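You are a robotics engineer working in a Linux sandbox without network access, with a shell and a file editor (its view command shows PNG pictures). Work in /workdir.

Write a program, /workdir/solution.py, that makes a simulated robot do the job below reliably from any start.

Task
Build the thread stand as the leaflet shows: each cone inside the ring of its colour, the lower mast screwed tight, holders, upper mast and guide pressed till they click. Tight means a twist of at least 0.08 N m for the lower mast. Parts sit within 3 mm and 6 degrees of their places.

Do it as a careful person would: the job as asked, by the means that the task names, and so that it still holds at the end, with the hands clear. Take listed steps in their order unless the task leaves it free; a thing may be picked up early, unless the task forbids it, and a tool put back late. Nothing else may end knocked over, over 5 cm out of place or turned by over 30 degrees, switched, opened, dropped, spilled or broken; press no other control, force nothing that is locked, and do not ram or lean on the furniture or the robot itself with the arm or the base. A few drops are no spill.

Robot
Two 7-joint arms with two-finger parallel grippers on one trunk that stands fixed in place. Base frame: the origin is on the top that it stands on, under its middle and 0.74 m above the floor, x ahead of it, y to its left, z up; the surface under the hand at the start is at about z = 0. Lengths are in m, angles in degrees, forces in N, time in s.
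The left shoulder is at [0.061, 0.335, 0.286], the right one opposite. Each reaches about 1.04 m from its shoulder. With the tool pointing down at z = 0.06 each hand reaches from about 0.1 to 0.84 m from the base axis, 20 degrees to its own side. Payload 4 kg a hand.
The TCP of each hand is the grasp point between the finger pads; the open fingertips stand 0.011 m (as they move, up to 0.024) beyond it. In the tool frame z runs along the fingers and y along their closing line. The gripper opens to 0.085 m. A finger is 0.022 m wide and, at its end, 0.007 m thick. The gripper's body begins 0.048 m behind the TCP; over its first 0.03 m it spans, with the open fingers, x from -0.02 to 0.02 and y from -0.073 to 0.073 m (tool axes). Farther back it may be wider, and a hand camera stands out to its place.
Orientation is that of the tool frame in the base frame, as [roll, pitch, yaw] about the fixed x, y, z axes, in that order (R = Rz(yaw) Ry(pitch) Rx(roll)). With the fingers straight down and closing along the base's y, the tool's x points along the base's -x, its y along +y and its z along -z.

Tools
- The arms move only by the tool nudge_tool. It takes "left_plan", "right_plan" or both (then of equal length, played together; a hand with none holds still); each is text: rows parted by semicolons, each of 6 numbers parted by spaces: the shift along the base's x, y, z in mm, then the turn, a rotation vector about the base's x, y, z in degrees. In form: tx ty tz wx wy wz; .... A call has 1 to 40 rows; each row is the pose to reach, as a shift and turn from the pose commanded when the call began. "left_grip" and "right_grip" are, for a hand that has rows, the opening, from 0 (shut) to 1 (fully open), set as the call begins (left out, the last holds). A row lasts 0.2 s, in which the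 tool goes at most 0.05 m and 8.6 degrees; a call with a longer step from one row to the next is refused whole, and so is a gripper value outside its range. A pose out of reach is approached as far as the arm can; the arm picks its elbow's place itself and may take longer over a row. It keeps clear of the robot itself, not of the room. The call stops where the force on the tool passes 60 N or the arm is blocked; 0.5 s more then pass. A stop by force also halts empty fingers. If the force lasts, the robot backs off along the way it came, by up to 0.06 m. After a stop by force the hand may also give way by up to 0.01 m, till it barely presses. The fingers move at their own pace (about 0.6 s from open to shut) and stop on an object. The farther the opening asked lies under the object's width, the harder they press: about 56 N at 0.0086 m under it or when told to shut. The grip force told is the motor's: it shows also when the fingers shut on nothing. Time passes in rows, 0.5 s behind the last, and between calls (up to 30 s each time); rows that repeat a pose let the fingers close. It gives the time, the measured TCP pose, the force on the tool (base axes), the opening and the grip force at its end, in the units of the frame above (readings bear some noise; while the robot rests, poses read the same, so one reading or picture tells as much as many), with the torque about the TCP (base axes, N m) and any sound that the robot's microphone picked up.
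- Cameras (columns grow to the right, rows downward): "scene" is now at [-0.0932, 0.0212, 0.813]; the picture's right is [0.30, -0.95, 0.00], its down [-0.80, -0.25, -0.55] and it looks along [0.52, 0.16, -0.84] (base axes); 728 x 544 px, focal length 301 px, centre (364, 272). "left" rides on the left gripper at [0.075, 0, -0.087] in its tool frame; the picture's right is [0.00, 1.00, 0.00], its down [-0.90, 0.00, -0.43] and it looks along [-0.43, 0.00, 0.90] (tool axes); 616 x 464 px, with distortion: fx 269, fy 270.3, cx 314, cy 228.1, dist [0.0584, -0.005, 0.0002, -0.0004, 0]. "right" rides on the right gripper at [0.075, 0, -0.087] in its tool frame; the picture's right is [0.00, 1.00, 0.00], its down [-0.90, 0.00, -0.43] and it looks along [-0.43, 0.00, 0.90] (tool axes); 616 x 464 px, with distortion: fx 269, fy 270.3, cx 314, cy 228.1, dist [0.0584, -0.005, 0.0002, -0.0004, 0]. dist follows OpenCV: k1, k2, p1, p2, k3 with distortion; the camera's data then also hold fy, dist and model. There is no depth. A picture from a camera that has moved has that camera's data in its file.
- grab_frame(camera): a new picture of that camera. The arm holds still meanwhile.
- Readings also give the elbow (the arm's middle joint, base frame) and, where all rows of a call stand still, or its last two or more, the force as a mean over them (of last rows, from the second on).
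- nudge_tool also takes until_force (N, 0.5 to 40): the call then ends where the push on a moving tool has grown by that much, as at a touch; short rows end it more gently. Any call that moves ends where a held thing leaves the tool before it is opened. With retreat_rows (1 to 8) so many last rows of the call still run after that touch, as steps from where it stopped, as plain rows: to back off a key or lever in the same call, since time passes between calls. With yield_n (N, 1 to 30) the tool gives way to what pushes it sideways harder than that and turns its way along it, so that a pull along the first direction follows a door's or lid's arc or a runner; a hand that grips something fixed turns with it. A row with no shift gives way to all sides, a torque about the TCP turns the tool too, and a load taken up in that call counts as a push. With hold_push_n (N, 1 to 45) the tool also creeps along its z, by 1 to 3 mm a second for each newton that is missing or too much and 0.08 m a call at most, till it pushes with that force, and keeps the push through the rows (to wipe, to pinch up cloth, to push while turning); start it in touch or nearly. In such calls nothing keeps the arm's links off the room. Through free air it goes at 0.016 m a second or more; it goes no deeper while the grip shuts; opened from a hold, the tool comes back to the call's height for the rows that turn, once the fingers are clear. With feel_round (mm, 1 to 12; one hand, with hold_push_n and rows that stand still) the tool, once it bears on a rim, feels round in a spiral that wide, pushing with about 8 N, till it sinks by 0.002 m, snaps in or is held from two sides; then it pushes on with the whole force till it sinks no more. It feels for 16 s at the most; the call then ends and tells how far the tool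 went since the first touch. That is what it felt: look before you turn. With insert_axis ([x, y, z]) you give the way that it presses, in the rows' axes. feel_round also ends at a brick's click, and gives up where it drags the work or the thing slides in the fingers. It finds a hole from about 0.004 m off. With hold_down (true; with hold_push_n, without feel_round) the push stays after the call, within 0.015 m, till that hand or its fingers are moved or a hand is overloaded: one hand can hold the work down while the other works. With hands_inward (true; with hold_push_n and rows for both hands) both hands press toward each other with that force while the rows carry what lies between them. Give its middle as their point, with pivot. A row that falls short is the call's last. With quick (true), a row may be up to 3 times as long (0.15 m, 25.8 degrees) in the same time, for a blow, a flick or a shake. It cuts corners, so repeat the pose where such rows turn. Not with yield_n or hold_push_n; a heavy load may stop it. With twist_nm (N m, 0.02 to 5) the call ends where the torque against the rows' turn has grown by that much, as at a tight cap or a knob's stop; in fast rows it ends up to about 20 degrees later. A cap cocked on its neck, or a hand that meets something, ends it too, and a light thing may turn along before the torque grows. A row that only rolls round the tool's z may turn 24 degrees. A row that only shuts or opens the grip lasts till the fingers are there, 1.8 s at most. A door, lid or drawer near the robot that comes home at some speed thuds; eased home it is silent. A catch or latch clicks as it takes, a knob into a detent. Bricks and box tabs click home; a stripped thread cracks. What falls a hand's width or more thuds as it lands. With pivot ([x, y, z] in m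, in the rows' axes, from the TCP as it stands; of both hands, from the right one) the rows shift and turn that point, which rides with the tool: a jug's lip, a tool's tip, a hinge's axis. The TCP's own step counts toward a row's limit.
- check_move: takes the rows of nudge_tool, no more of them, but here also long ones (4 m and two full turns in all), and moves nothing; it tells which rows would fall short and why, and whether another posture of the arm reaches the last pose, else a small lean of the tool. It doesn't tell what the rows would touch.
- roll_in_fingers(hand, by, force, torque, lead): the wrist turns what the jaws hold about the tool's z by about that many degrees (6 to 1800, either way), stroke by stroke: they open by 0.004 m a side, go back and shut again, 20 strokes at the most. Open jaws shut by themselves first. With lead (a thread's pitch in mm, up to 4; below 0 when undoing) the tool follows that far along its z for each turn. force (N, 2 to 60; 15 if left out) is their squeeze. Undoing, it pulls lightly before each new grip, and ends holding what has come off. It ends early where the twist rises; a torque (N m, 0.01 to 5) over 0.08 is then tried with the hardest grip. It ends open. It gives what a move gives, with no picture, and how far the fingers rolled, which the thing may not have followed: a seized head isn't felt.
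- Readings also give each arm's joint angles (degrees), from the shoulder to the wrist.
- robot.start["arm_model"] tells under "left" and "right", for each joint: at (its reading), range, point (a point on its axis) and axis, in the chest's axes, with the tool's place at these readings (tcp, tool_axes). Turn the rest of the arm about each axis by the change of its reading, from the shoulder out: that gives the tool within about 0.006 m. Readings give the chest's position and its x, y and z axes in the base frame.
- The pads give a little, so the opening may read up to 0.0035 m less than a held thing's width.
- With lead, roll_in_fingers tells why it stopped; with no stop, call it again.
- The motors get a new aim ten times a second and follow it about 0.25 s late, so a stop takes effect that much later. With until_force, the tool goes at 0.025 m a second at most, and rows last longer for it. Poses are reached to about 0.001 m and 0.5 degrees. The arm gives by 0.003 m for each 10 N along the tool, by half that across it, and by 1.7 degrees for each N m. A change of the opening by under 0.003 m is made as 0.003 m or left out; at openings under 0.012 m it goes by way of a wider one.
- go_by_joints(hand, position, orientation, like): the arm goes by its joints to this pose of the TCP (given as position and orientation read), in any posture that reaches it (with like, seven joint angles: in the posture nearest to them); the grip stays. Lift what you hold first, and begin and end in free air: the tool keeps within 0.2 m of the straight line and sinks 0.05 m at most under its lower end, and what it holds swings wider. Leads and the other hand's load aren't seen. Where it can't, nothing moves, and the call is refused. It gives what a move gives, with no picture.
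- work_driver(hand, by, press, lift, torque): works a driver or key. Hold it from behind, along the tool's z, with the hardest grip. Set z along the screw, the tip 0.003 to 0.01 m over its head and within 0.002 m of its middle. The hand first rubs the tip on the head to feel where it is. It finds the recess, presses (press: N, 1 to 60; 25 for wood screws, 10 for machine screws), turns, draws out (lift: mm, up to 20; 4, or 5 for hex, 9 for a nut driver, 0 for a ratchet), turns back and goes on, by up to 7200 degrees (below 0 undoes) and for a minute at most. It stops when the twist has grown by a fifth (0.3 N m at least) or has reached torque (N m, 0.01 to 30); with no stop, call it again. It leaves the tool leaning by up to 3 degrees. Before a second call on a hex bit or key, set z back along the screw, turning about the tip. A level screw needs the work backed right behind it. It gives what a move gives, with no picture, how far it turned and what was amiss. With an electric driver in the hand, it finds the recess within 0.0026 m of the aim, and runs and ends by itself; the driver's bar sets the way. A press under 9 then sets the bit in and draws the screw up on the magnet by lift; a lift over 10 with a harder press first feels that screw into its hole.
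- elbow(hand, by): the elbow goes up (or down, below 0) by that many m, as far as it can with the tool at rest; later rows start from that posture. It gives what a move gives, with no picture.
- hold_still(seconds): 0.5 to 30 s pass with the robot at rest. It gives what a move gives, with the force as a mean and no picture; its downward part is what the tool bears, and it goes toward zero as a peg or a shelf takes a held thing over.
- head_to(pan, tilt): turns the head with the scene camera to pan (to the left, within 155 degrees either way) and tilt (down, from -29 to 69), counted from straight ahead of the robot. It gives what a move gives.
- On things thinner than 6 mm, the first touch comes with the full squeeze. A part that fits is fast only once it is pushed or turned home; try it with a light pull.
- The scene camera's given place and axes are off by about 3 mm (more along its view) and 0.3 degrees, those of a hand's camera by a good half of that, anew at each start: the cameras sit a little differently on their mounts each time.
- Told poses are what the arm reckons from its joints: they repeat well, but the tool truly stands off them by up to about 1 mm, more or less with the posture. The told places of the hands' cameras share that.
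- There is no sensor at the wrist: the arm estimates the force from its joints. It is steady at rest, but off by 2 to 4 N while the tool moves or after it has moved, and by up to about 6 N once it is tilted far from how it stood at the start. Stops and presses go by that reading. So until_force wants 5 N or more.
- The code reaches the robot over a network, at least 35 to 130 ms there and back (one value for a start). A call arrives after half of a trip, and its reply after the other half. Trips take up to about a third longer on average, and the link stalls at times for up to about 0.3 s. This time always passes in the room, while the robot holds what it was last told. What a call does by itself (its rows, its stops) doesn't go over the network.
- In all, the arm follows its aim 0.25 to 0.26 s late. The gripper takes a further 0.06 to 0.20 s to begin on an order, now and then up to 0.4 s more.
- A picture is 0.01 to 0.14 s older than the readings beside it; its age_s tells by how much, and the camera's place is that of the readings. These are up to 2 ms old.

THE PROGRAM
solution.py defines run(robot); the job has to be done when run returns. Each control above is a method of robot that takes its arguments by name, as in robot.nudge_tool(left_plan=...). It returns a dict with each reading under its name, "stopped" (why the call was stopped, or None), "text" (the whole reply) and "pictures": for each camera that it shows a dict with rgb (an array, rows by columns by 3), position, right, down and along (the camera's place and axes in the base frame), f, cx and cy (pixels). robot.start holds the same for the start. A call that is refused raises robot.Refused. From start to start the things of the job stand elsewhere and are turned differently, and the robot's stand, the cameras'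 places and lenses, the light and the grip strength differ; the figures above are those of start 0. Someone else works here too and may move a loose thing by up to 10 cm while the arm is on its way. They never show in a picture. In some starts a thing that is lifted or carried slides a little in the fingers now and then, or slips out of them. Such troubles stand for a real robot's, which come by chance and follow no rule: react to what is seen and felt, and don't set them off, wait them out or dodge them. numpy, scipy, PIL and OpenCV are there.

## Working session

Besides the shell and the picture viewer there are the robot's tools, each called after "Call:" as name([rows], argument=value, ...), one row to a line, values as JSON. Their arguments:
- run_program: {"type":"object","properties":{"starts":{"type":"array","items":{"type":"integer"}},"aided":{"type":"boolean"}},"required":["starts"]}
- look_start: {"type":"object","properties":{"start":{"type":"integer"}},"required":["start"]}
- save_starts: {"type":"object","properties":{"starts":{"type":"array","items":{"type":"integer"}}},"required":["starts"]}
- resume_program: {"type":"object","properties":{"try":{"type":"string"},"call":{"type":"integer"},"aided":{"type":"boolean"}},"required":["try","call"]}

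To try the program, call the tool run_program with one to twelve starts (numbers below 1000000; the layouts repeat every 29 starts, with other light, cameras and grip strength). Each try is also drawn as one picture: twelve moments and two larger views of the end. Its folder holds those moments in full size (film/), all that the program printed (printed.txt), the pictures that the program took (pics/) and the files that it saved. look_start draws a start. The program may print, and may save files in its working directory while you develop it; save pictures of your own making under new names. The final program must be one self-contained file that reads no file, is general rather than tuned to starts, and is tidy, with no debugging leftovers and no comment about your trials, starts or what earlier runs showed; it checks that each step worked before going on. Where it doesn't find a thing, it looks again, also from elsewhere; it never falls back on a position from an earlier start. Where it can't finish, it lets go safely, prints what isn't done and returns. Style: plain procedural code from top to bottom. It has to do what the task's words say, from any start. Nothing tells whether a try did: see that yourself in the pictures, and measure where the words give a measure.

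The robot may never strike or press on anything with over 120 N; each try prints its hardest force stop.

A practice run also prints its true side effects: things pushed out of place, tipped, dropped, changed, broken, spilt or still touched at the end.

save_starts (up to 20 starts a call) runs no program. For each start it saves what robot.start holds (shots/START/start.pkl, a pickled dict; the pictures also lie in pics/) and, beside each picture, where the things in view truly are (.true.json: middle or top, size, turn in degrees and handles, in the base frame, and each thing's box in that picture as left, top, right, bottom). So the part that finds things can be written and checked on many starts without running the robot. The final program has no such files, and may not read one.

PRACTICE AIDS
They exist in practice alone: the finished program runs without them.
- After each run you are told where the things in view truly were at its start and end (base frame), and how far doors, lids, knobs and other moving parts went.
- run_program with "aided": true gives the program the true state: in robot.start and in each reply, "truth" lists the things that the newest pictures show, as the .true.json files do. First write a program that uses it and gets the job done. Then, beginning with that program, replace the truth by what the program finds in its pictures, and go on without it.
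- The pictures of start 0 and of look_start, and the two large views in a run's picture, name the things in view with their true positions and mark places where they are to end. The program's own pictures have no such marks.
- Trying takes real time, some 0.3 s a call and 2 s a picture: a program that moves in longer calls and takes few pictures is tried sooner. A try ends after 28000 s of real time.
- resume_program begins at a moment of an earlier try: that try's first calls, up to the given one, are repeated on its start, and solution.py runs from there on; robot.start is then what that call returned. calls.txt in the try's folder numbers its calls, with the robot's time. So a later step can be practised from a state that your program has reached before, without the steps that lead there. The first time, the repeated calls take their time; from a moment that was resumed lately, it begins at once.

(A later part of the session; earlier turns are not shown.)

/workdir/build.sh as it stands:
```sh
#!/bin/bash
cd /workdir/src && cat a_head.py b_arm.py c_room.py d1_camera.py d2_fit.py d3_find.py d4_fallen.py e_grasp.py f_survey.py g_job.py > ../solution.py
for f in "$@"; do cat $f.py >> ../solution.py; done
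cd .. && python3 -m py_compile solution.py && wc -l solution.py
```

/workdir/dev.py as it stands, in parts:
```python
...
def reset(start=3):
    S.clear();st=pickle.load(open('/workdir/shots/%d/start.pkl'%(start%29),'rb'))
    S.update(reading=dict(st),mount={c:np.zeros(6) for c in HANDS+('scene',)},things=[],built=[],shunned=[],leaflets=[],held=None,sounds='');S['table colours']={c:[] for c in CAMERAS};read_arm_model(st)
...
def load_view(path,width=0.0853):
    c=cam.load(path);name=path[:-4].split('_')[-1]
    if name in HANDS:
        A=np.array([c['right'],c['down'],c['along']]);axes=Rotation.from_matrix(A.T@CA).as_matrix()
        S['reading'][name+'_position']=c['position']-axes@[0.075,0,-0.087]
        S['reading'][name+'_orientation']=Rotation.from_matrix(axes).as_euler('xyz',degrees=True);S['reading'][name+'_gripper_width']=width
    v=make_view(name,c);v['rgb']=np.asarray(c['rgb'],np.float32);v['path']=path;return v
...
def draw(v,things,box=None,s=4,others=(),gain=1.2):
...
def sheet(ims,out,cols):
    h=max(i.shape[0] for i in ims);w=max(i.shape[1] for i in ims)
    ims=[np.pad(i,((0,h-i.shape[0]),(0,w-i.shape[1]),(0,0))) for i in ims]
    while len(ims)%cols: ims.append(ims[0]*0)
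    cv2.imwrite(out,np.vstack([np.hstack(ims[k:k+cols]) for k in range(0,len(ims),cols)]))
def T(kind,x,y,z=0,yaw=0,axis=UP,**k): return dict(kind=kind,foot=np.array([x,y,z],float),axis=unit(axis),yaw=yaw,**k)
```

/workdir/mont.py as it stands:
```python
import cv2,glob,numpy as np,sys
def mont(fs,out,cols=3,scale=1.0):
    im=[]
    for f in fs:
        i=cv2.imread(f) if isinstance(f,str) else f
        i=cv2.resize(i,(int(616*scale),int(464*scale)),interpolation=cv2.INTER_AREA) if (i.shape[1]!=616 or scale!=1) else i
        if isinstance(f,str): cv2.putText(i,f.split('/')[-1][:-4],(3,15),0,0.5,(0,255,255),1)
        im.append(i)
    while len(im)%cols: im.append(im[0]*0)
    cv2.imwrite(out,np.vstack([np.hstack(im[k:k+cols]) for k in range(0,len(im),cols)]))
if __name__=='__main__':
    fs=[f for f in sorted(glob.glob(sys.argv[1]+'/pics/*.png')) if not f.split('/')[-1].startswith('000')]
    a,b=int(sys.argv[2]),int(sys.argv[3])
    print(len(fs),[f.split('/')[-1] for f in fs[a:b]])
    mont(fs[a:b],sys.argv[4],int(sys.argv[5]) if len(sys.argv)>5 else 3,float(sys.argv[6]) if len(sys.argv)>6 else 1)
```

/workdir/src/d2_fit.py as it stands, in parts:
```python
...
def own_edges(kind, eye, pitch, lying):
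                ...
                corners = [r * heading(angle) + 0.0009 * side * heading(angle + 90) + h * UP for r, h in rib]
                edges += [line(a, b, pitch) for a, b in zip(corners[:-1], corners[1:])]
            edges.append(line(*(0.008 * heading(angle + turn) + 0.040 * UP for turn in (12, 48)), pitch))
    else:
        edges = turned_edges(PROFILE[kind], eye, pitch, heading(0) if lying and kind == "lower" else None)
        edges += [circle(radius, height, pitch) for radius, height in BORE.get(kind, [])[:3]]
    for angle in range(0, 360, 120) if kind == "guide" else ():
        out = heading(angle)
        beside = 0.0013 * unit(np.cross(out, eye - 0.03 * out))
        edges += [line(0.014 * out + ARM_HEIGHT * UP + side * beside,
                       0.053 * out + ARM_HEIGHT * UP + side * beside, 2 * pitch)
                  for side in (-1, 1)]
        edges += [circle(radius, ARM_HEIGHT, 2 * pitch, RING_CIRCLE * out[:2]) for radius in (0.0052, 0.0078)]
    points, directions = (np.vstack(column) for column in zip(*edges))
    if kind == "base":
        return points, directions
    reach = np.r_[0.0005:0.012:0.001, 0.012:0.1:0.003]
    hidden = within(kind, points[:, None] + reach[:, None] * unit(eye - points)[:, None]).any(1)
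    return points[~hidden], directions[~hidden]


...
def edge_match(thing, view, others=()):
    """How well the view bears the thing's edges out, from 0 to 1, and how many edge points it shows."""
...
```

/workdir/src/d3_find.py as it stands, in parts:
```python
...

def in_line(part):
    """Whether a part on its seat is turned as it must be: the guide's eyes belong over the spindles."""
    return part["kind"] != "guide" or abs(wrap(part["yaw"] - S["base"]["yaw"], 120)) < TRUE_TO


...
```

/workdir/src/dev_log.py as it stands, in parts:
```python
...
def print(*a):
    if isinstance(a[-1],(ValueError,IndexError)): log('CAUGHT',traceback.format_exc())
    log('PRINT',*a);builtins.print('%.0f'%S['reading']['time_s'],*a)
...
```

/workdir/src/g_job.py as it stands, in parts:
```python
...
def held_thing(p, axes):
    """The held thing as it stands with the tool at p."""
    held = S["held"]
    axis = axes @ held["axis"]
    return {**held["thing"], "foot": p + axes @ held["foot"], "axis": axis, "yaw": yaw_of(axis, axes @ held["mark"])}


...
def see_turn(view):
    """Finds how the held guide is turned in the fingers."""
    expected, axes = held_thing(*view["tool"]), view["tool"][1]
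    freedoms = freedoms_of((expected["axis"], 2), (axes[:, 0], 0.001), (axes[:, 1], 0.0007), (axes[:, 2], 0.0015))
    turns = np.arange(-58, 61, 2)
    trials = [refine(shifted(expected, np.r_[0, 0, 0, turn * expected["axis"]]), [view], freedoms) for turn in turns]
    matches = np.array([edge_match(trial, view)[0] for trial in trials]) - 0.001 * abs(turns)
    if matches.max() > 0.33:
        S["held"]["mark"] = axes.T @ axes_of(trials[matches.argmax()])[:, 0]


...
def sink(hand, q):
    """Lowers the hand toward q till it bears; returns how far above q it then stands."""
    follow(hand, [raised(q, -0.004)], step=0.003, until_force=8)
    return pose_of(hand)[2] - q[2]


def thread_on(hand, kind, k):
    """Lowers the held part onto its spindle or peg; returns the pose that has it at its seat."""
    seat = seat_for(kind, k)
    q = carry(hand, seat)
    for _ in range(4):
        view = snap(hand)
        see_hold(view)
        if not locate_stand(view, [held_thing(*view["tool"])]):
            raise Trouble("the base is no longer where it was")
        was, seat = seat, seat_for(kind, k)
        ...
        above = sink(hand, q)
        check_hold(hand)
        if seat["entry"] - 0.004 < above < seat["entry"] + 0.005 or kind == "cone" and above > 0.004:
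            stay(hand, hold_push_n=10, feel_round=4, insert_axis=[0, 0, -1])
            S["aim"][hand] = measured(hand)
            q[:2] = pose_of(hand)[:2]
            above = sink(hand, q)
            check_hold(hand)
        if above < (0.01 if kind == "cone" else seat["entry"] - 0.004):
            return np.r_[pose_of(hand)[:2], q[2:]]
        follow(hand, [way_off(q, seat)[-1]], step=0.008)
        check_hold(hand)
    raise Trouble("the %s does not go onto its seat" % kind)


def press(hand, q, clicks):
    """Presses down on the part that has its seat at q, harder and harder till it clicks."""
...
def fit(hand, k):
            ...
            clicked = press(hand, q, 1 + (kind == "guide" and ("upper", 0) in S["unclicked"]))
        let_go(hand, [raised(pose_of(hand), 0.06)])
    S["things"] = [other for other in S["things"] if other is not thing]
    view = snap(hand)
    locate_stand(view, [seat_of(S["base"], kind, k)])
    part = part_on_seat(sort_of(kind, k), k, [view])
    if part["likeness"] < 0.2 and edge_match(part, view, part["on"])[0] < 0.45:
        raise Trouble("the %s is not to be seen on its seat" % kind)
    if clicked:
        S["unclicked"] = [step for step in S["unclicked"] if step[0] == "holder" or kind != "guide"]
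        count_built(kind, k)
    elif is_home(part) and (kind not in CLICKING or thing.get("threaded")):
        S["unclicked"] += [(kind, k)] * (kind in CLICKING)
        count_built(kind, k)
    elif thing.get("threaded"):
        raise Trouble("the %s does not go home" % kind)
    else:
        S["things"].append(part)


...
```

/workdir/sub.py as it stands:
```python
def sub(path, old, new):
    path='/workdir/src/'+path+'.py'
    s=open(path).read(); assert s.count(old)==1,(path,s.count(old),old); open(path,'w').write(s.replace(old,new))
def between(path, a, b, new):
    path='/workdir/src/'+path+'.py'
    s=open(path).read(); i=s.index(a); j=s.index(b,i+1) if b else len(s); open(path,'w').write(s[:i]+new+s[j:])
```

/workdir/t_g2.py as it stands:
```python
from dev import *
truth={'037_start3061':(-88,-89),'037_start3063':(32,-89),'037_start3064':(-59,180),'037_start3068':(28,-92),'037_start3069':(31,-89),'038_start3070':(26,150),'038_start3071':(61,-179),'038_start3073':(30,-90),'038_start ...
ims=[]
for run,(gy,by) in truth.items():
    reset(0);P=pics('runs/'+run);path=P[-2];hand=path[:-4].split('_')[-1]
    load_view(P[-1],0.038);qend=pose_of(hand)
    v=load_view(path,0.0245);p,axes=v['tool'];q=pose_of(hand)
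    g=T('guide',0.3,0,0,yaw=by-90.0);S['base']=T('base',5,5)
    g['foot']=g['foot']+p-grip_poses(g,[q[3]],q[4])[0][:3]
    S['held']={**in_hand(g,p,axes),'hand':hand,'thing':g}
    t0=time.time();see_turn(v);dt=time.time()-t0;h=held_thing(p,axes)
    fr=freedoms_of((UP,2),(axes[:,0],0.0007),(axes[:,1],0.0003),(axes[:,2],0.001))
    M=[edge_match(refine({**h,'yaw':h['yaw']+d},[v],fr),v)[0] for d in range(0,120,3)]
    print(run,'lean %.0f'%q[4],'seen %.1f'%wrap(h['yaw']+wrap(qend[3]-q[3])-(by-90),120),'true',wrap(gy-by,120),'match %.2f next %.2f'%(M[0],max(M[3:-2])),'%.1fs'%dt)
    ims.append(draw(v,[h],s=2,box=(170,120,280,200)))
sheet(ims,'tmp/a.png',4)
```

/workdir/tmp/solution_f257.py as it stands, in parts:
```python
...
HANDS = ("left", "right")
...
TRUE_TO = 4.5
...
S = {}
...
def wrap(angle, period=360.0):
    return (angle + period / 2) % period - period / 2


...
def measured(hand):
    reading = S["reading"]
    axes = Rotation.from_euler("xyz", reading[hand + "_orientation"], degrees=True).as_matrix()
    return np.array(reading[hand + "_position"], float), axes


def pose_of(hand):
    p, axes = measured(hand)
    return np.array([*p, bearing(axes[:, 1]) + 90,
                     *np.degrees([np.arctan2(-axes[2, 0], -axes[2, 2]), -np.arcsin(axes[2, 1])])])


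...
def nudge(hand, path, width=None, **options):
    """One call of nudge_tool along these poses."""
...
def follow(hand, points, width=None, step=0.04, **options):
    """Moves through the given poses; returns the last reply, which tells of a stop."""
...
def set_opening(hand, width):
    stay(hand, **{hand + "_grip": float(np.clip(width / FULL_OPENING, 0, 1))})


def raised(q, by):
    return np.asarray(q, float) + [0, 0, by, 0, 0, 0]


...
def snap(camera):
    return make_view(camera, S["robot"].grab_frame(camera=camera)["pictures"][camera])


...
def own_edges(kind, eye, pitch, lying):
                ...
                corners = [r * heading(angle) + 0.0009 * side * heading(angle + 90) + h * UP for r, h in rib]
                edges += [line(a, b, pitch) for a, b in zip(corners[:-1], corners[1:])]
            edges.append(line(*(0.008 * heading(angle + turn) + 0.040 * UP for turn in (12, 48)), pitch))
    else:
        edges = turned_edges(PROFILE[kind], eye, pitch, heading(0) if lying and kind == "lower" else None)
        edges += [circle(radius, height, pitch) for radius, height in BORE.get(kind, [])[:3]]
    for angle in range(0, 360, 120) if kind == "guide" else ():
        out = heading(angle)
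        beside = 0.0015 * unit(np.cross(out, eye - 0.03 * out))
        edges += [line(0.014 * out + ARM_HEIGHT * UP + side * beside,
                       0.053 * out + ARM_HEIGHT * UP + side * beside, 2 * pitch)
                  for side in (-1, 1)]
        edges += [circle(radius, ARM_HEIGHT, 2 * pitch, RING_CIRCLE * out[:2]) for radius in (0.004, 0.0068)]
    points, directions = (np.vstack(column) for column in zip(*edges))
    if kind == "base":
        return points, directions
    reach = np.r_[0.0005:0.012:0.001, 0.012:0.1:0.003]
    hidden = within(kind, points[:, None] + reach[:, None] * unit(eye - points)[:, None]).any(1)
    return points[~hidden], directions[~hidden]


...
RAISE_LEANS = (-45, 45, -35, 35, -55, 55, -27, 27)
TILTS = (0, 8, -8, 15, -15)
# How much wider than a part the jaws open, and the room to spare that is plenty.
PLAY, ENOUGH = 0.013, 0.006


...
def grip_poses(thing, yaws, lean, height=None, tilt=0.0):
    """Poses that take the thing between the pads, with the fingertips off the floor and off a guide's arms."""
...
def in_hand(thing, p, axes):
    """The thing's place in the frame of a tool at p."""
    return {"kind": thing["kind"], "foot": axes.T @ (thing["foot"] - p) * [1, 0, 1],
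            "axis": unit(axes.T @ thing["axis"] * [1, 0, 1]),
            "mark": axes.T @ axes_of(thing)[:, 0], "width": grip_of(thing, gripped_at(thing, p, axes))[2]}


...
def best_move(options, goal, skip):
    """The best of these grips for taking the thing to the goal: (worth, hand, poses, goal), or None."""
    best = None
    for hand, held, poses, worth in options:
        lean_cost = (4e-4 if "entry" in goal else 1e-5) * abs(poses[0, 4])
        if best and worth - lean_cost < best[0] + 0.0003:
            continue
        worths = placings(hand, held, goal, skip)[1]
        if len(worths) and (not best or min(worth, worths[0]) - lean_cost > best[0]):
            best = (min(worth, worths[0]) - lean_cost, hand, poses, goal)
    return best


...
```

```bash
cd /workdir && python3 - <<'E'
from sub import *
sub('d2_fit','beside = 0.0015 * unit','beside = 0.0013 * unit')
sub('d2_fit','for radius in (0.004, 0.0068)]','for radius in (0.0052, 0.0078)]')
sub('g_job','''(axes[:, 0], 0.0007), (axes[:, 1], 0.0003), (axes[:, 2], 0.001))
    turns = np.arange(-57, 61, 3)''','''(axes[:, 0], 0.001), (axes[:, 1], 0.0007), (axes[:, 2], 0.0015))
    turns = np.arange(-58, 61, 2)''')
E
python3 t_g2.py
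```

```text
037_start3061 lean 0 seen 0.2 true 1.0 match 0.72 next 0.36 0.6s
037_start3063 lean 5 seen 2.0 true 1.0 match 0.64 next 0.36 0.5s
037_start3064 lean -0 seen 2.1 true 1.0 match 0.60 next 0.29 0.6s
037_start3068 lean 5 seen 0.2 true 0.0 match 0.70 next 0.36 0.5s
037_start3069 lean -0 seen 0.1 true 0.0 match 0.63 next 0.28 0.6s
038_start3070 lean -5 seen -0.1 true -4.0 match 0.61 next 0.34 0.6s
038_start3071 lean -0 seen 0.2 true 0.0 match 0.73 next 0.42 0.7s
038_start3073 lean -0 seen -0.1 true 0.0 match 0.68 next 0.35 0.6s
038_start3074 lean -0 seen 11.0 true 11.0 match 0.50 next 0.30 0.6s
038_start3081 lean 0 seen -0.2 true 0.0 match 0.73 next 0.35 0.7s
```

```bash
cd /workdir && ls runs/038_start3070/pics | tail -3 && cat > src/dev_turn.py <<'E'

def run(robot):
    H=HAND_
    S.update(robot=robot,reading=dict(robot.start),held=None,sounds='',things=[])
    S['aim']={h:measured(h) for h in HANDS}
    def tr(tag):
        r2=robot.grab_frame(camera=H)
        print(tag,{t['name'].split()[-2][:2]+t['name'].split()[-1][:2]:(t['yaw'],t['centre'][2]) for t in r2['truth'] if any(k in t['name'] for k in('guide','mast','stand base'))},'hand %.1f'%pose_of(H)[3],S['reading'][H+'_wrist_torque'],'F%.0f'%S['reading'][H+'_force'][2],S['sounds'])
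    tr('before');q=raised(pose_of(H),-0.031);print(q)
    follow(H,[raised(q,0.025)],step=0.008);print('above',sink(H,q));tr('sunk')
    h=pose_of(H)
    r=nudge(H,[h+[0,0,0,3,0,0],h+[0,0,0,6,0,0]],twist_nm=0.05);print(r['stopped']);tr('turn +6')
    r=nudge(H,[h+[0,0,0,3,0,0],h],twist_nm=0.05);print(r['stopped']);tr('turn back')
    q[:2]=pose_of(H)[:2]
    print(press(H,q,1));tr('pressed')
    follow(H,[pose_of(H)],step=0.004);tr('unloaded')
    h=pose_of(H)
    for d in (-3,-6,-9,-6,-3,0,3,6,9):
        r=nudge(H,[h+[0,0,0,d,0,0]]*2,twist_nm=0.06);tr('turn %d %s'%(d,str(r['stopped'])[:50]))
    set_opening(H,0.04);follow(H,[raised(pose_of(H),0.06)],step=0.012);tr('end')
E
H=$(ls runs/038_start3070/pics | grep png | tail -1 | sed 's/.*_//;s/.png//'); echo $H; sed -i "s/HAND_/'$H'/" src/dev_turn.py; ./build.sh dev_turn
```

```text
360_left.png
374_left.json
374_left.png
left
2358 solution.py
```

Call:
resume_program(try="038_start3070", call=327, aided=true)

```text
start 3070: the program ran to its end; ended at 691 s after 40 calls; force stops 0; side effects: none; picture: runs/040_start3070/film.png
truly, at the start (base frame, m): thread stand base middle [0.426, 0.265, 0.034], turned 150.0 degrees; cone cup middle [0.346, 0.545, 0.006], turned 50.0 degrees; red thread cone middle [0.328, -0.037, 0.05], turned 157.0 degrees; cone cup middle [0.463, 0.623, 0.006], turned 46.0 degrees; blue thread cone middle [0.181, 0.355, 0.05], turned -109.0 degrees; cone cup middle [0.521, 0.486, 0.006], turned 133.0 degrees; yellow thread cone middle [0.146, 0.065, 0.05], turned -141.0 degrees; cone holder middle [0.583, 0.393, 0.02], turned 154.0 degrees; cone holder middle [0.768, 0.455, 0.02], turned 17.0 degrees; cone holder middle [0.644, 0.315, 0.02], turned -143.0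 degrees; lower mast middle [0.253, -0.089, 0.01], turned 86.0 degrees; upper mast middle [0.267, 0.074, 0.055], turned -114.0 degrees; thread guide middle [0.721, 0.587, 0.011], turned -7.0 degrees; thread stand leaflet middle [0.564, -0.04, 0.133], turned -138.0 degrees; peg block middle [0.278, 0.1, 0.011], turned -114.0 degrees
truly, at the end (base frame, m): thread stand base middle [0.426, 0.265, 0.034], turned 150.0 degrees; cone cup middle [0.366, 0.265, 0.022], turned -20.0 degrees; red thread cone middle [0.456, 0.317, 0.07], turned -134.0 degrees; cone cup middle [0.457, 0.213, 0.022], turned -14.0 degrees; blue thread cone middle [0.366, 0.265, 0.07], turned -59.0 degrees; cone cup middle [0.456, 0.317, 0.022], turned 143.0 degrees; yellow thread cone middle [0.456, 0.214, 0.07], turned -131.0 degrees; cone holder middle [0.456, 0.213, 0.04], turned -30.0 degrees; cone holder middle [0.455, 0.317, 0.04], turned 151.0 degrees; lower mast middle [0.426, 0.265, 0.066], turned 165.0 degrees; upper mast middle [0.426, 0.265, 0.144], turned -77.0 degrees; thread guide middle [0.433, 0.251, 0.187], turned 26.0 degrees; peg block middle [0.278, 0.1, 0.011], turned -114.0 degrees; thread stand leaflet middle [0.564, -0.04, 0.133], turned -138.0 degrees; flybar middle [0.112, -0.496, 0.009], turned 45.0 degrees; building stand middle [0.166, -0.576, 0.01], turned 45.0 degrees
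hand 0.5 [-0.21, 0.03, -0.01] F2 
None
turn +6 {'stba': (150.0, 0.034), 'loma': (162.0, 0.066), 'upma': (-74.0, 0.144), 'thgu': (37.0, 0.189)} hand 6.4 [-0.19, -0.16, 0.05] F0 
None
turn back {'stba': (150.0, 0.034), 'loma': (162.0, 0.066), 'upma': (-74.0, 0.144), 'thgu': (31.0, 0.189)} hand 0.4 [-0.51, 0.23, -0.05] F1 
True
pressed {'stba': (150.0, 0.034), 'loma': (162.0, 0.066), 'upma': (-78.0, 0.144), 'thgu': (26.0, 0.187)} hand 0.6 [-0.06, 0.02, 0.07] F47 snap
unloaded {'stba': (150.0, 0.034), 'loma': (162.0, 0.066), 'upma': (-78.0, 0.144), 'thgu': (26.0, 0.187)} hand 0.6 [-0.16, -0.31, 0.02] F0 snap
turn -3 stopped in row 2 (left hand): the torque grew by t {'stba': (150.0, 0.034), 'loma': (162.0, 0.066), 'upma': (-79.0, 0.144), 'thgu': (25.0, 0.187)} hand -0.3 [-0.08, -0.29, -0.08] F-1 snap
turn -6 stopped in row 2 (left hand): the torque grew by t {'stba': (150.0, 0.034), 'loma': (162.0, 0.066), 'upma': (-80.0, 0.144), 'thgu': (24.0, 0.187)} hand -1.4 [-0.39, -0.12, -0.11] F1 snap
turn -9 stopped in row 2 (left hand): the torque grew by t {'stba': (150.0, 0.034), 'loma': (163.0, 0.066), 'upma': (-81.0, 0.144), 'thgu': (22.0, 0.187)} hand -2.7 [-0.25, -0.01, -0.19] F-0 snap
turn -6 stopped in row 2 (left hand): the torque grew by t {'stba': (150.0, 0.034), 'loma': (163.0, 0.066), 'upma': (-82.0, 0.144), 'thgu': (22.0, 0.187)} hand -3.6 [-0.15, -0.19, -0.04] F1 snap
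turn -3 stopped in row 2 (left hand): the torque grew by t {'stba': (150.0, 0.034), 'loma': (163.0, 0.066), 'upma': (-81.0, 0.144), 'thgu': (22.0, 0.187)} hand -2.7 [-0.18, -0.27, -0.14] F1 snap
turn 0 stopped in row 2 (left hand): the torque grew by t {'stba': (150.0, 0.034), 'loma': (164.0, 0.066), 'upma': (-80.0, 0.144), 'thgu': (23.0, 0.187)} hand -1.7 [-0.08, -0.28, 0.01] F0 snap
turn 3 stopped in row 2 (left hand): the torque grew by t {'stba': (150.0, 0.034), 'loma': (164.0, 0.066), 'upma': (-79.0, 0.144), 'thgu': (25.0, 0.187)} hand -0.5 [-0.04, -0.27, -0.13] F-1 snap
turn 6 stopped in row 2 (left hand): the torque grew by t {'stba': (150.0, 0.034), 'loma': (165.0, 0.066), 'upma': (-78.0, 0.144), 'thgu': (26.0, 0.187)} hand 0.7 [-0.14, -0.15, -0.24] F0 snap
turn 9 stopped in row 2 (left hand): the torque grew by t {'stba': (150.0, 0.034), 'loma': (165.0, 0.066), 'upma': (-77.0, 0.144), 'thgu': (26.0, 0.187)} hand 1.4 [-0.25, -0.01, -0.07] F-0 snap
end {'stba': (150.0, 0.034), 'loma': (165.0, 0.066), 'upma': (-77.0, 0.144), 'thgu': (26.0, 0.187)} hand 1.3 [0.05, 0.1, -0.14] F0 snap
```

```bash
cd /workdir && cat runs/040_start3070/printed.txt | head -8; ls runs/040_start3070/pics | tail -32 | grep png | tr '\n' ' '
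```

```text
before {'stba': (150.0, 0.034), 'loma': (162.0, 0.066), 'upma': (-74.0, 0.144), 'thgu': (31.0, 0.22)} hand 0.5 [-0.39, -0.17, -0.14] F-1 
[ 0.4239      0.2656      0.2122      0.48326436 -4.80002911 -0.19929857]
above 0.00020000000000000573
sunk {'stba': (150.0, 0.034), 'loma': (162.0, 0.066), 'upma': (-74.0, 0.144), 'thgu': (31.0, 0.189)} hand 0.5 [-0.21, 0.03, -0.01] F2 
None
turn +6 {'stba': (150.0, 0.034), 'loma': (162.0, 0.066), 'upma': (-74.0, 0.144), 'thgu': (37.0, 0.189)} hand 6.4 [-0.19, -0.16, 0.05] F0 
None
turn back {'stba': (150.0, 0.034), 'loma': (162.0, 0.066), 'upma': (-74.0, 0.144), 'thgu': (31.0, 0.189)} hand 0.4 [-0.51, 0.23, -0.05] F1 
366_left.png 370_left.png 372_left.png 374_left.png 383_left.png 385_left.png 387_left.png 389_left.png 391_left.png 393_left.png 395_left.png 397_left.png 399_left.png 401_left.png 403_left.png 406_left.png 
```

```bash
cd /workdir && python3 - <<'E'
from sub import *
sub('e_grasp','''    best = None
    for hand, held, poses, worth in options:
        lean_cost = (4e-4 if "entry" in goal else 1e-5) * abs(poses[0, 4])
''','''    best = None
    for hand, held, poses, worth in options:
        lean_cost = (LEAN_COST.get(goal["kind"], 4e-4) if "entry" in goal else 1e-5) * abs(poses[0, 4])
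''')
sub('e_grasp','''TILTS = (0, 8, -8, 15, -15)
''','''TILTS = (0, 8, -8, 15, -15)
# Leaning fingertips that press on the guide's arms wedge them aside, so a lean counts for more there.
LEAN_COST = {"guide": 1e-3}
''')
sub('g_job','''def thread_on(hand, kind, k):
''','''def held_in_line(hand):
    """Looks whether the held part is still turned as it must be on its seat."""
    if S["held"]["kind"] == "guide":
        see_turn(snap(hand))
    return in_line(held_thing(*measured(hand)), 3)


def thread_on(hand, kind, k):
''')
sub('g_job','''        if above < (0.01 if kind == "cone" else seat["entry"] - 0.004):
''','''        if above < (0.01 if kind == "cone" else seat["entry"] - 0.004) and held_in_line(hand):
''')
sub('d3_find','''def in_line(part):
''','''def in_line(part, within=TRUE_TO):
''')
sub('d3_find','''S["base"]["yaw"], 120)) < TRUE_TO
''','''S["base"]["yaw"], 120)) < within
''')
sub('g_job','''    if clicked:
        S["unclicked"]''','''    if clicked:
        if not in_line(part, 6):
            print("Not right: the guide has clicked on with its eyes off the spindles.")
        S["unclicked"]''')
E
sed -i 's/def in_line(part, within=TRUE_TO)/def in_line(part, degrees=TRUE_TO)/; s/120)) < within/120)) < degrees/' src/d3_find.py; grep -n "in_line" src/*.py; ./build.sh dev_log; python3 wrap.py
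```

```text
src/d3_find.py:200:    return {**part, "place": k, "on": seat["on"], "threaded": kind not in ("cup", "cone") and in_line(part),
src/d3_find.py:204:def in_line(part, degrees=TRUE_TO):
src/d3_find.py:213:    return same_sort(part, seat) and down and tilt_of(part) < TRUE_TO and in_line(part)
src/g_job.py:209:def held_in_line(hand):
src/g_job.py:213:    return in_line(held_thing(*measured(hand)), 3)
src/g_job.py:242:        if above < (0.01 if kind == "cone" else seat["entry"] - 0.004) and held_in_line(hand):
src/g_job.py:293:        if not in_line(part, 6):
2418 solution.py
```

```bash
cd /workdir && cat > t_g4.py <<'E'
from dev import *
ims=[]
for n,gy in ((366,31),(370,31),(372,37),(374,31),(385,26)):
    reset(0);v=load_view('runs/040_start3070/pics/%d_left.png'%n,0.0245);p,axes=v['tool'];q=pose_of('left')
    g=T('guide',0.3,0,0,yaw=60.0);S['base']=T('base',5,5)
    g['foot']=g['foot']+p-grip_poses(g,[q[3]],q[4])[0][:3]
    S['held']={**in_hand(g,p,axes),'hand':'left','thing':g}
    see_turn(v);h=held_thing(p,axes)
    print(n,'%.1f'%wrap(h['yaw']-60,120),'true',wrap(gy-150,120),edge_match(h,v))
    ims.append(draw(v,[h],s=2,box=(170,120,280,200)))
sheet(ims,'tmp/a.png',3)
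E
python3 t_g4.py
```

```text
366 2.2 true 1.0 (0.5224322513429055, 273)
370 -0.3 true 1.0 (0.5102492566776505, 272)
372 5.8 true 7.0 (0.5310215488691473, 272)
374 -0.4 true 1.0 (0.5096963879186405, 271)
385 0.0 true -4.0 (0.2185547016930571, 272)
```

```bash
cd /workdir && sed -n 140,331p src/c_room.py && cat src/d4_fallen.py
```

```text
    feet = np.array(S["stood"] + [arm["shoulder"] for arm in S["arm"].values()])
    return (points @ ways - (feet @ ways).max(0)).max(-1)


def ground_gap(points):
    """Distance of each point to where the table is not known to be bare."""
    gap = ndimage.map_coordinates(S["ground"], ((points - GRID_LOW) / CELL)[:, :2].T, order=1, mode="nearest")
    return np.minimum(gap, leaflet_gap(points * [1, 1, 0]))


def high_pose(hand, swing, reach=0.3):
    place = S["arm"][hand]["shoulder"] + reach * heading(swing)
    return np.array([place[0], place[1], HIGH, swing, 0, 0])


def parking_pose(hand):
    return high_pose(hand, 110 if hand == "left" else -110, 0.27)


def fixed_rods():
    """The head's post and the arms' columns."""
    return [(np.zeros(3), 0.1 * UP, 0.052), (np.array([-0.06, 0, 0.1]), np.array([0.075, 0, 0.1]), 0.026),
            (np.array([0.0, 0, 0.1]), np.array([-0.08, 0, 0.9]), 0.025)] + [
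        (S["arm"][hand]["shoulder"] * [1, 1, 0], S["arm"][hand]["shoulder"] + 0.05 * UP, 0.05) for hand in HANDS]


def arm_rods(hand, as_is=True):
    """An arm as it stands, or as it will stand when parked."""
    shoulder, (tcp, axes) = S["arm"][hand]["shoulder"], measured(hand)
    elbow = np.array(S["reading"][hand + "_elbow"])
    if not as_is:
        q = parking_pose(hand)
        tcp, axes, elbow = q[:3], frame(q), posture(hand, q)[0]
    wrist = tcp - 0.31 * axes[:, 2]
    return [(shoulder, elbow + 0.12 * (elbow - shoulder), 0.055), (elbow, wrist + 0.12 * (wrist - elbow), 0.055),
            (wrist, tcp + 0.02 * axes[:, 2], 0.09)]


def slack(hand, q, width, skip=(), load=None, as_is=False):
    """For each pose, the room to spare between the arm and all else (below 0: too near or out of reach)."""
    q = np.asarray(q, float)
    balls = hand_balls(width)
    if load is not None:
        balls = np.vstack([balls, load])
    elbow, wrist, _, spare = posture(hand, q)
    points = q[..., None, :3] + np.einsum("...ij,bj->...bi", frame(q), balls[:, :3])
    radius, wanted = balls[:, 3], balls[:, 4]
    rods = [rod for thing in S["things"] if not any(thing is other for other in skip) for rod in rods_of(thing)]
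    shoulder = S["arm"][hand]["shoulder"]
    body = fixed_rods() + arm_rods(HANDS[hand == "left"], as_is)
    gap = np.minimum(np.minimum(rod_gap(points, rods), map_gap(points)) - wanted, rod_gap(points, body) - 0.01) - radius
    gap = np.minimum(gap, np.where(wanted > 0.003, points[..., 2] - radius - wanted, 1)).min(-1)
    t = np.linspace(0, 1, 6)[:, None]
    links = np.concatenate([wrist[..., None, :] * (1 - t) + elbow[..., None, :] * t,
                            elbow[..., None, :] * (1 - t[1:4]) + shoulder * t[1:4]], -2)
    body = [rod for rod in body if np.linalg.norm(rod[1] - shoulder) > 0.06]
    gap = np.minimum(gap, np.minimum(rod_gap(links, body) - 0.06, map_gap(links) - 0.067).min(-1))
    return np.minimum(gap, 0.002 * spare)


def roll_spare(hand, q):
    return 166 - abs(posture(hand, np.asarray(q, float))[2])


def rolled(hand):
    """The present angle of the arm's last joint, counted like a posture's roll."""
    return S["arm"][hand]["roll sign"] * S["reading"][hand + "_joint angles"][6]


def path_slack(hand, points, width, skip=(), load=None):
    """The least room to spare on a path, excused near its ends as far as the ends themselves lack it."""
    path = subdivide(points, 0.02, 10)
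    roll = np.unwrap(posture(hand, path)[2], period=360)
    roll += rolled(hand) - roll[0]
    if np.any(abs(roll) > max(168, abs(roll[0]) + 3)) or abs(roll[-1]) > 168:
        return -1.0
    room = slack(hand, path, width, skip, load, as_is=True)
    travelled = np.r_[0, np.cumsum(np.linalg.norm(np.diff(path * [1, 1, 1, 0.002, 0.002, 0.002], axis=0), axis=1))]
    wanted = np.minimum.reduce([0.012 + 0 * room, room[0] - 0.003 + 0.15 * travelled,
                                room[-1] - 0.003 + 0.15 * (travelled[-1] - travelled)])
    return float((room - wanted).min())


def routes(hand, start, goal):
    """Ways from one pose to another, the plain ones first."""
    shoulder = S["arm"][hand]["shoulder"]
    rng = np.random.default_rng(0)
    ends = [np.r_[goal[:3], start[3] + wrap(goal[3] - start[3]) + lap, goal[4:]] for lap in (0, 360, -360)]
    ends = [end for end in ends if abs(end[3] - start[3]) < 520]
    a, b = start[:3] - shoulder, goal[:3] - shoulder
    for end in ends:
        yield [start, end]
    lowest = max(start[2], goal[2])
    for height in [lowest] + [h for h in (0.09, 0.13, 0.17, 0.21, 0.25, 0.30, 0.35, 0.41) if h > lowest + 0.015]:
        for end in ends:
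            first, last = np.r_[start[:2], height, start[3:]], np.r_[end[:2], height, end[3:]]
            yield [start, first, last, end]
            t = np.linspace(0, 1, 6)[1:-1]
            for bulge in (0.0, 0.1, -0.1):
                reach = np.hypot(*a[:2]) * (1 - t) + np.hypot(*b[:2]) * t + bulge * np.sin(np.pi * t)
                arc = first + t[:, None] * (last - first)
                arc[:, :2] = (shoulder + reach[:, None] * heading(bearing(a) * (1 - t) + bearing(b) * t))[:, :2]
                yield [start, first, *arc, last, end]
    for _ in range(400):
        end = ends[rng.integers(len(ends))]
        side = rng.uniform(min(bearing(a), bearing(b)) - 30, max(bearing(a), bearing(b)) + 30)
        middle = (shoulder + rng.uniform(0.25, 0.6) * heading(side))[:2]
        height = rng.uniform(0.18, 0.42)
        yield [start, raised(start, rng.uniform(0, max(height - start[2], 0))),
               np.r_[middle, height, start[3], start[4:] * rng.integers(2)],
               np.r_[middle, height, end[3], end[4:] * rng.integers(2)],
               raised(end, rng.uniform(0, max(height - end[2], 0))), end]


def find_route(hand, goal, width, skip=(), load=None, then=()):
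    """A clear way to the goal that the robot can go, and on through the poses of `then`; or None."""
    start, refusals = pose_of(hand), 0
    for points in routes(hand, start, np.asarray(goal, float)):
        if path_slack(hand, points, width, skip, load) < 0:
            continue
        points = [b for a, b in zip(points[:-1], points[1:]) if np.any(abs(b - a) > 1e-6)] or points[-1:]
        onward = [np.r_[q[:3], points[-1][3] + wrap(q[3] - points[-1][3]), q[4:]] for q in then]
        if in_reach(hand, points + onward):
            return points
        refusals += 1
        if refusals >= 3:
            break
    return None


def lift_elbow(hand):
    top = posture(hand, pose_of(hand))[0][2]
    if S["reading"][hand + "_elbow"][2] < top - 0.04:
        command("elbow", hand, by=float(top - S["reading"][hand + "_elbow"][2]))


def travel(hand, goal, width=None, skip=(), load=None, then=()):
    """Goes to the goal through free air; False if there is no way."""
    points = find_route(hand, goal, max(opening(hand), width or 0), skip, load, then)
    if points is None:
        return False
    reply = follow(hand, points, width)
    if reply["stopped"]:
        raise Trouble("the %s hand was stopped on its way: %s" % (hand, reply["stopped"]))
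    if np.linalg.norm(measured(hand)[0] - goal[:3]) > 0.01:
        raise Trouble("the %s hand fell short" % hand)
    return True


def swing_to(hand, goal):
    """Rises over everything, then goes by the joints into the plain posture with the elbow up."""
    arm, here = S["arm"][hand], pose_of(hand)
    if here[2] < HIGH - 0.015:
        out = here[:3] - arm["shoulder"]
        roll = posture(hand, here)[2] + np.clip(rolled(hand), -120, 120) - rolled(hand)
        lifted = [high_pose(hand, bearing(out) + aside, np.clip(np.hypot(*out[:2]), 0.27, far)) + [0, 0, 0, roll, 0, 0]
                  for aside in (0, 20, -20, 45, -45) for far in (0.55, 0.42)]
        if not any(slack(hand, q, opening(hand), as_is=True) > 0 and travel(hand, q) for q in lifted):
            raise Trouble("the %s hand finds no way up" % hand)
    swing = bearing(goal[:3] - arm["shoulder"])
    for _ in range(3):
        try:
            reply = command("go_by_joints", hand, position=goal[:3].tolist(),
                            like=[float(arm["swing sign"] * swing), -5, 0, 105, 0, 80, 0],
                            orientation=Rotation.from_matrix(frame(goal)).as_euler("xyz", degrees=True).tolist())
        except S["robot"].Refused:
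            travel(hand, high_pose(hand, (bearing(pose_of(hand)[:3] - arm["shoulder"]) + swing) / 2))
            continue
        if reply["stopped"]:
            raise Trouble("the %s arm was stopped on its way: %s" % (hand, reply["stopped"]))
        return
    if not travel(hand, goal):
        raise Trouble("the %s arm finds no way round" % hand)


def park(hand):
    """Puts an arm out of the way, high up beside the robot."""
    if not S["parked"][hand]:
        swing_to(hand, parking_pose(hand))
        S["parked"][hand] = True


def use(hand, toward):
    """Clears the other arm away and readies this one for work at a point."""
    park(HANDS[hand == "left"])
    joints = S["reading"][hand + "_joint angles"]
    if S["parked"][hand] or abs(joints[0]) > 160 or abs(joints[2]) > 100 or abs(joints[4]) > 135 or joints[5] < 0:
        S["parked"][hand] = False
        swing = bearing(toward - S["arm"][hand]["shoulder"])
        limits = (-55, 120) if hand == "left" else (-120, 55)
        swing_to(hand, high_pose(hand, np.clip(swing, *limits)))
    lift_elbow(hand)


# ---------------------------------------------------------------- finding a part that has fallen or leans

VOXEL, SEARCH_REACH, PART_REACH = 0.0025, 14, 29


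def unexplained(view, things):
    """The pixels of a view in which neither these things nor the base's markings account for an edge."""
    known, base, round_about = np.zeros(view["open"].shape, np.uint8), S["base"], heading(np.arange(0, 360, 10))
    fill_rods(known, view, rods_of(base)[:1], 0.003)
    fill_hull(known, view, base["foot"] + BASE_TOP * UP + (BASE_RADIUS - 0.004) * round_about, 0)
    for k in range(3):
        fill_hull(known, view, spindle(base, k) + (RING_OUTER + 0.002) * round_about)
        fill_hull(known, view, spindle(base, k) + (RING_INNER - 0.003) * round_about, 0)
    rods = rods_of(base)[1:] + [rod for thing in things if thing is not base for rod in rods_of(thing)]
    fill_rods(known, view, rods, 0.002)
    return view["open"] * (1 - cv2.dilate(known, disk(1)))


def strange_spots(views):
    """Where the views agree on edges that nothing known accounts for, the plainest near the last loss first."""
    grid = plan_grid(S["base"]["foot"], 0.6)
    views = [{**view, "new": unexplained(view, S["things"]),
              "class": {"edge": ramp(np.linalg.norm(view["edges"], axis=-1), 0.4, 0.8)}}
             for view in views]
    score = np.max([cv2.GaussianBlur(layer(views, grid, level, ["edge"], "new", 0.7)["edge"], (0, 0), 6)
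                    for level in (0.01, 0.03, 0.06)], 0)
    score -= 0.5 * np.linalg.norm((grid - S.get("held last at", S["base"]["foot"]))[..., :2], axis=-1)
    spots = [grid[cell].astype(float) for cell in peaks(score, 40, 0.04)]
    return [{"kind": "spot", "foot": spot + 0.02 * UP, "axis": UP} for spot in spots]


def may_be_there(thing):
    """Whether a part could have come to rest where this one is thought to be."""
    middle = middle_of(thing)[None]
    return (leaflet_gap(middle * [1, 1, 0])[0] > 0.005 and rod_gap(middle, fixed_rods())[0] > 0.012
            and beyond_table(middle)[0] < 0.15 and middle[0, 2] < (0.2 if floor_under(middle[0], 0.02) else 0.07))


def clearance(points, things):
    rods = [rod for thing in things if thing["kind"] != "block" for rod in rods_of(thing)]
    return np.minimum(rod_gap(points, rods, 0.01), points[..., 2])


def edge_volumes(views, centre, others):
    """For each view and eight directions in it, how strong an unexplained edge shows at each voxel round a point:
    from 150 for none to 250, and 0 inside the table or a known thing."""
    side = VOXEL * np.arange(-SEARCH_REACH - PART_REACH, SEARCH_REACH + PART_REACH + 1, dtype=np.float32)
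    voxels, volumes = lattice(side, side, side) + centre.astype(np.float32), []
    free = clearance(voxels, others) > -0.003
    for view in views:
        (u, v, _), new = project(view, voxels), unexplained(view, others)
        volumes.append([])
        for angle in range(0, 360, 45):
            response = np.maximum(view["edges"] @ np.float32(heading(angle)[:2]), 0) ** 2 * new
            response = np.maximum(cv2.GaussianBlur(cv2.dilate(response, disk(1)), (0, 0), 1.5), 0.25 * (1 - new))
            strength = free * (175 + 100 * sample(response - 0.25, u, v))
            volumes[-1].append(strength.astype(np.uint8).reshape([len(side)] * 3))
    return volumes


def attitudes(sort, centre):
    """The part with its middle at a point, turned every way in which it could be found there."""
    count = 700 if length_of(sort["kind"]) > 0.05 else 300
    heights = 1 - (2 * np.arange(count) + 1) / count
    axes = np.sqrt(1 - heights ** 2)[:, None] * heading(137.5 * np.arange(count)) + heights[:, None] * UP
    yaws = {"holder": (0, 20, 40), "guide": range(0, 120, 12)}.get(sort["kind"], (0,))
    return [{**sort, "foot": centre - axis * length_of(sort["kind"]) / 2, "axis": axis, "yaw": float(yaw)}
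            for axis in axes for yaw in yaws]


def edge_tally(thing, views, others):
    """How many more of the thing's edges the views bear out than chance would; less if it is sunk in something."""
    rims = np.vstack([circle(radius, height, 0.01)[0] for radius, height in PROFILE[thing["kind"]]])
    sunk = -clearance(thing["foot"] + rims @ axes_of(thing).T, others).min()
    matches, counts = np.array([edge_match(thing, view, others) for view in views]).T
    return (matches - 0.35 - 40 * max(sunk - 0.002, 0)) @ counts


def fit_freely(thing, views, others):
    """Fits a part that may lean any way."""
    x, y, z = axes_of(thing).T
    freedoms = freedoms_of((x, 0.002), (y, 0.002), (z, 0.002), (x, 4), (y, 4),
                           *[(z, 6)] * (thing["kind"] in ("holder", "guide")))
    thing = slide(thing, views, freedoms, lattice(*[np.linspace(-1, 1, 3)] * len(freedoms)), others)
    return refine(refine(thing, views, freedoms, others), views, freedoms, others)


def find_fallen(sort, spot, views, others):
    """The likeliest place of a part that rests anyhow within a few centimetres of a spot."""
    centre, size = np.r_[spot[:2], max(spot[2], VOXEL * SEARCH_REACH)], 2 * SEARCH_REACH + 1
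    volumes, trials = edge_volumes(views, centre, others), []
    for thing in attitudes(sort, centre):
        total = np.zeros([size] * 3, np.float32)
        for view, volume in zip(views, volumes):
            points, _, normals = outline(thing, view)
            keep = slice(None, None, len(points) // 70 + 1)
            cells = np.round((points[keep] - centre) / VOXEL).astype(int) + PART_REACH
            ways = np.round(2 * bearing(normals[keep]) / 45).astype(int) % 8
            found = np.zeros([size] * 3, np.uint16)
            for way, (i, j, k) in zip(ways, cells):
                found += volume[way][i:i + size, j:j + size, k:k + size]
            total += (found - np.float32(175 * len(cells))) / np.sqrt(len(cells) + 1)
        step = VOXEL * (np.array(np.unravel_index(total.argmax(), total.shape)) - SEARCH_REACH)
        trials.append((total.max(), {**thing, "foot": thing["foot"] + step}))
    picked = []
    for _, thing in sorted(trials, key=lambda trial: -trial[0]):
        if len(picked) < 16 and sum(thing["axis"] @ other["axis"] > 0.94 for other in picked) < 4:
            picked.append(thing)
    for count in (3, 1):
        picked += [fit_freely(thing, views, others) for thing in picked]
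        picked = sorted(picked, key=lambda thing: -edge_tally(thing, views, others))[:count]
    thing = {**picked[0], "likeness": likeness(picked[0], views, 3, others) - 0.03}
    return {**thing, "askew": True} if tilt_of(thing) > TRUE_TO else {**thing, "axis": UP}
```

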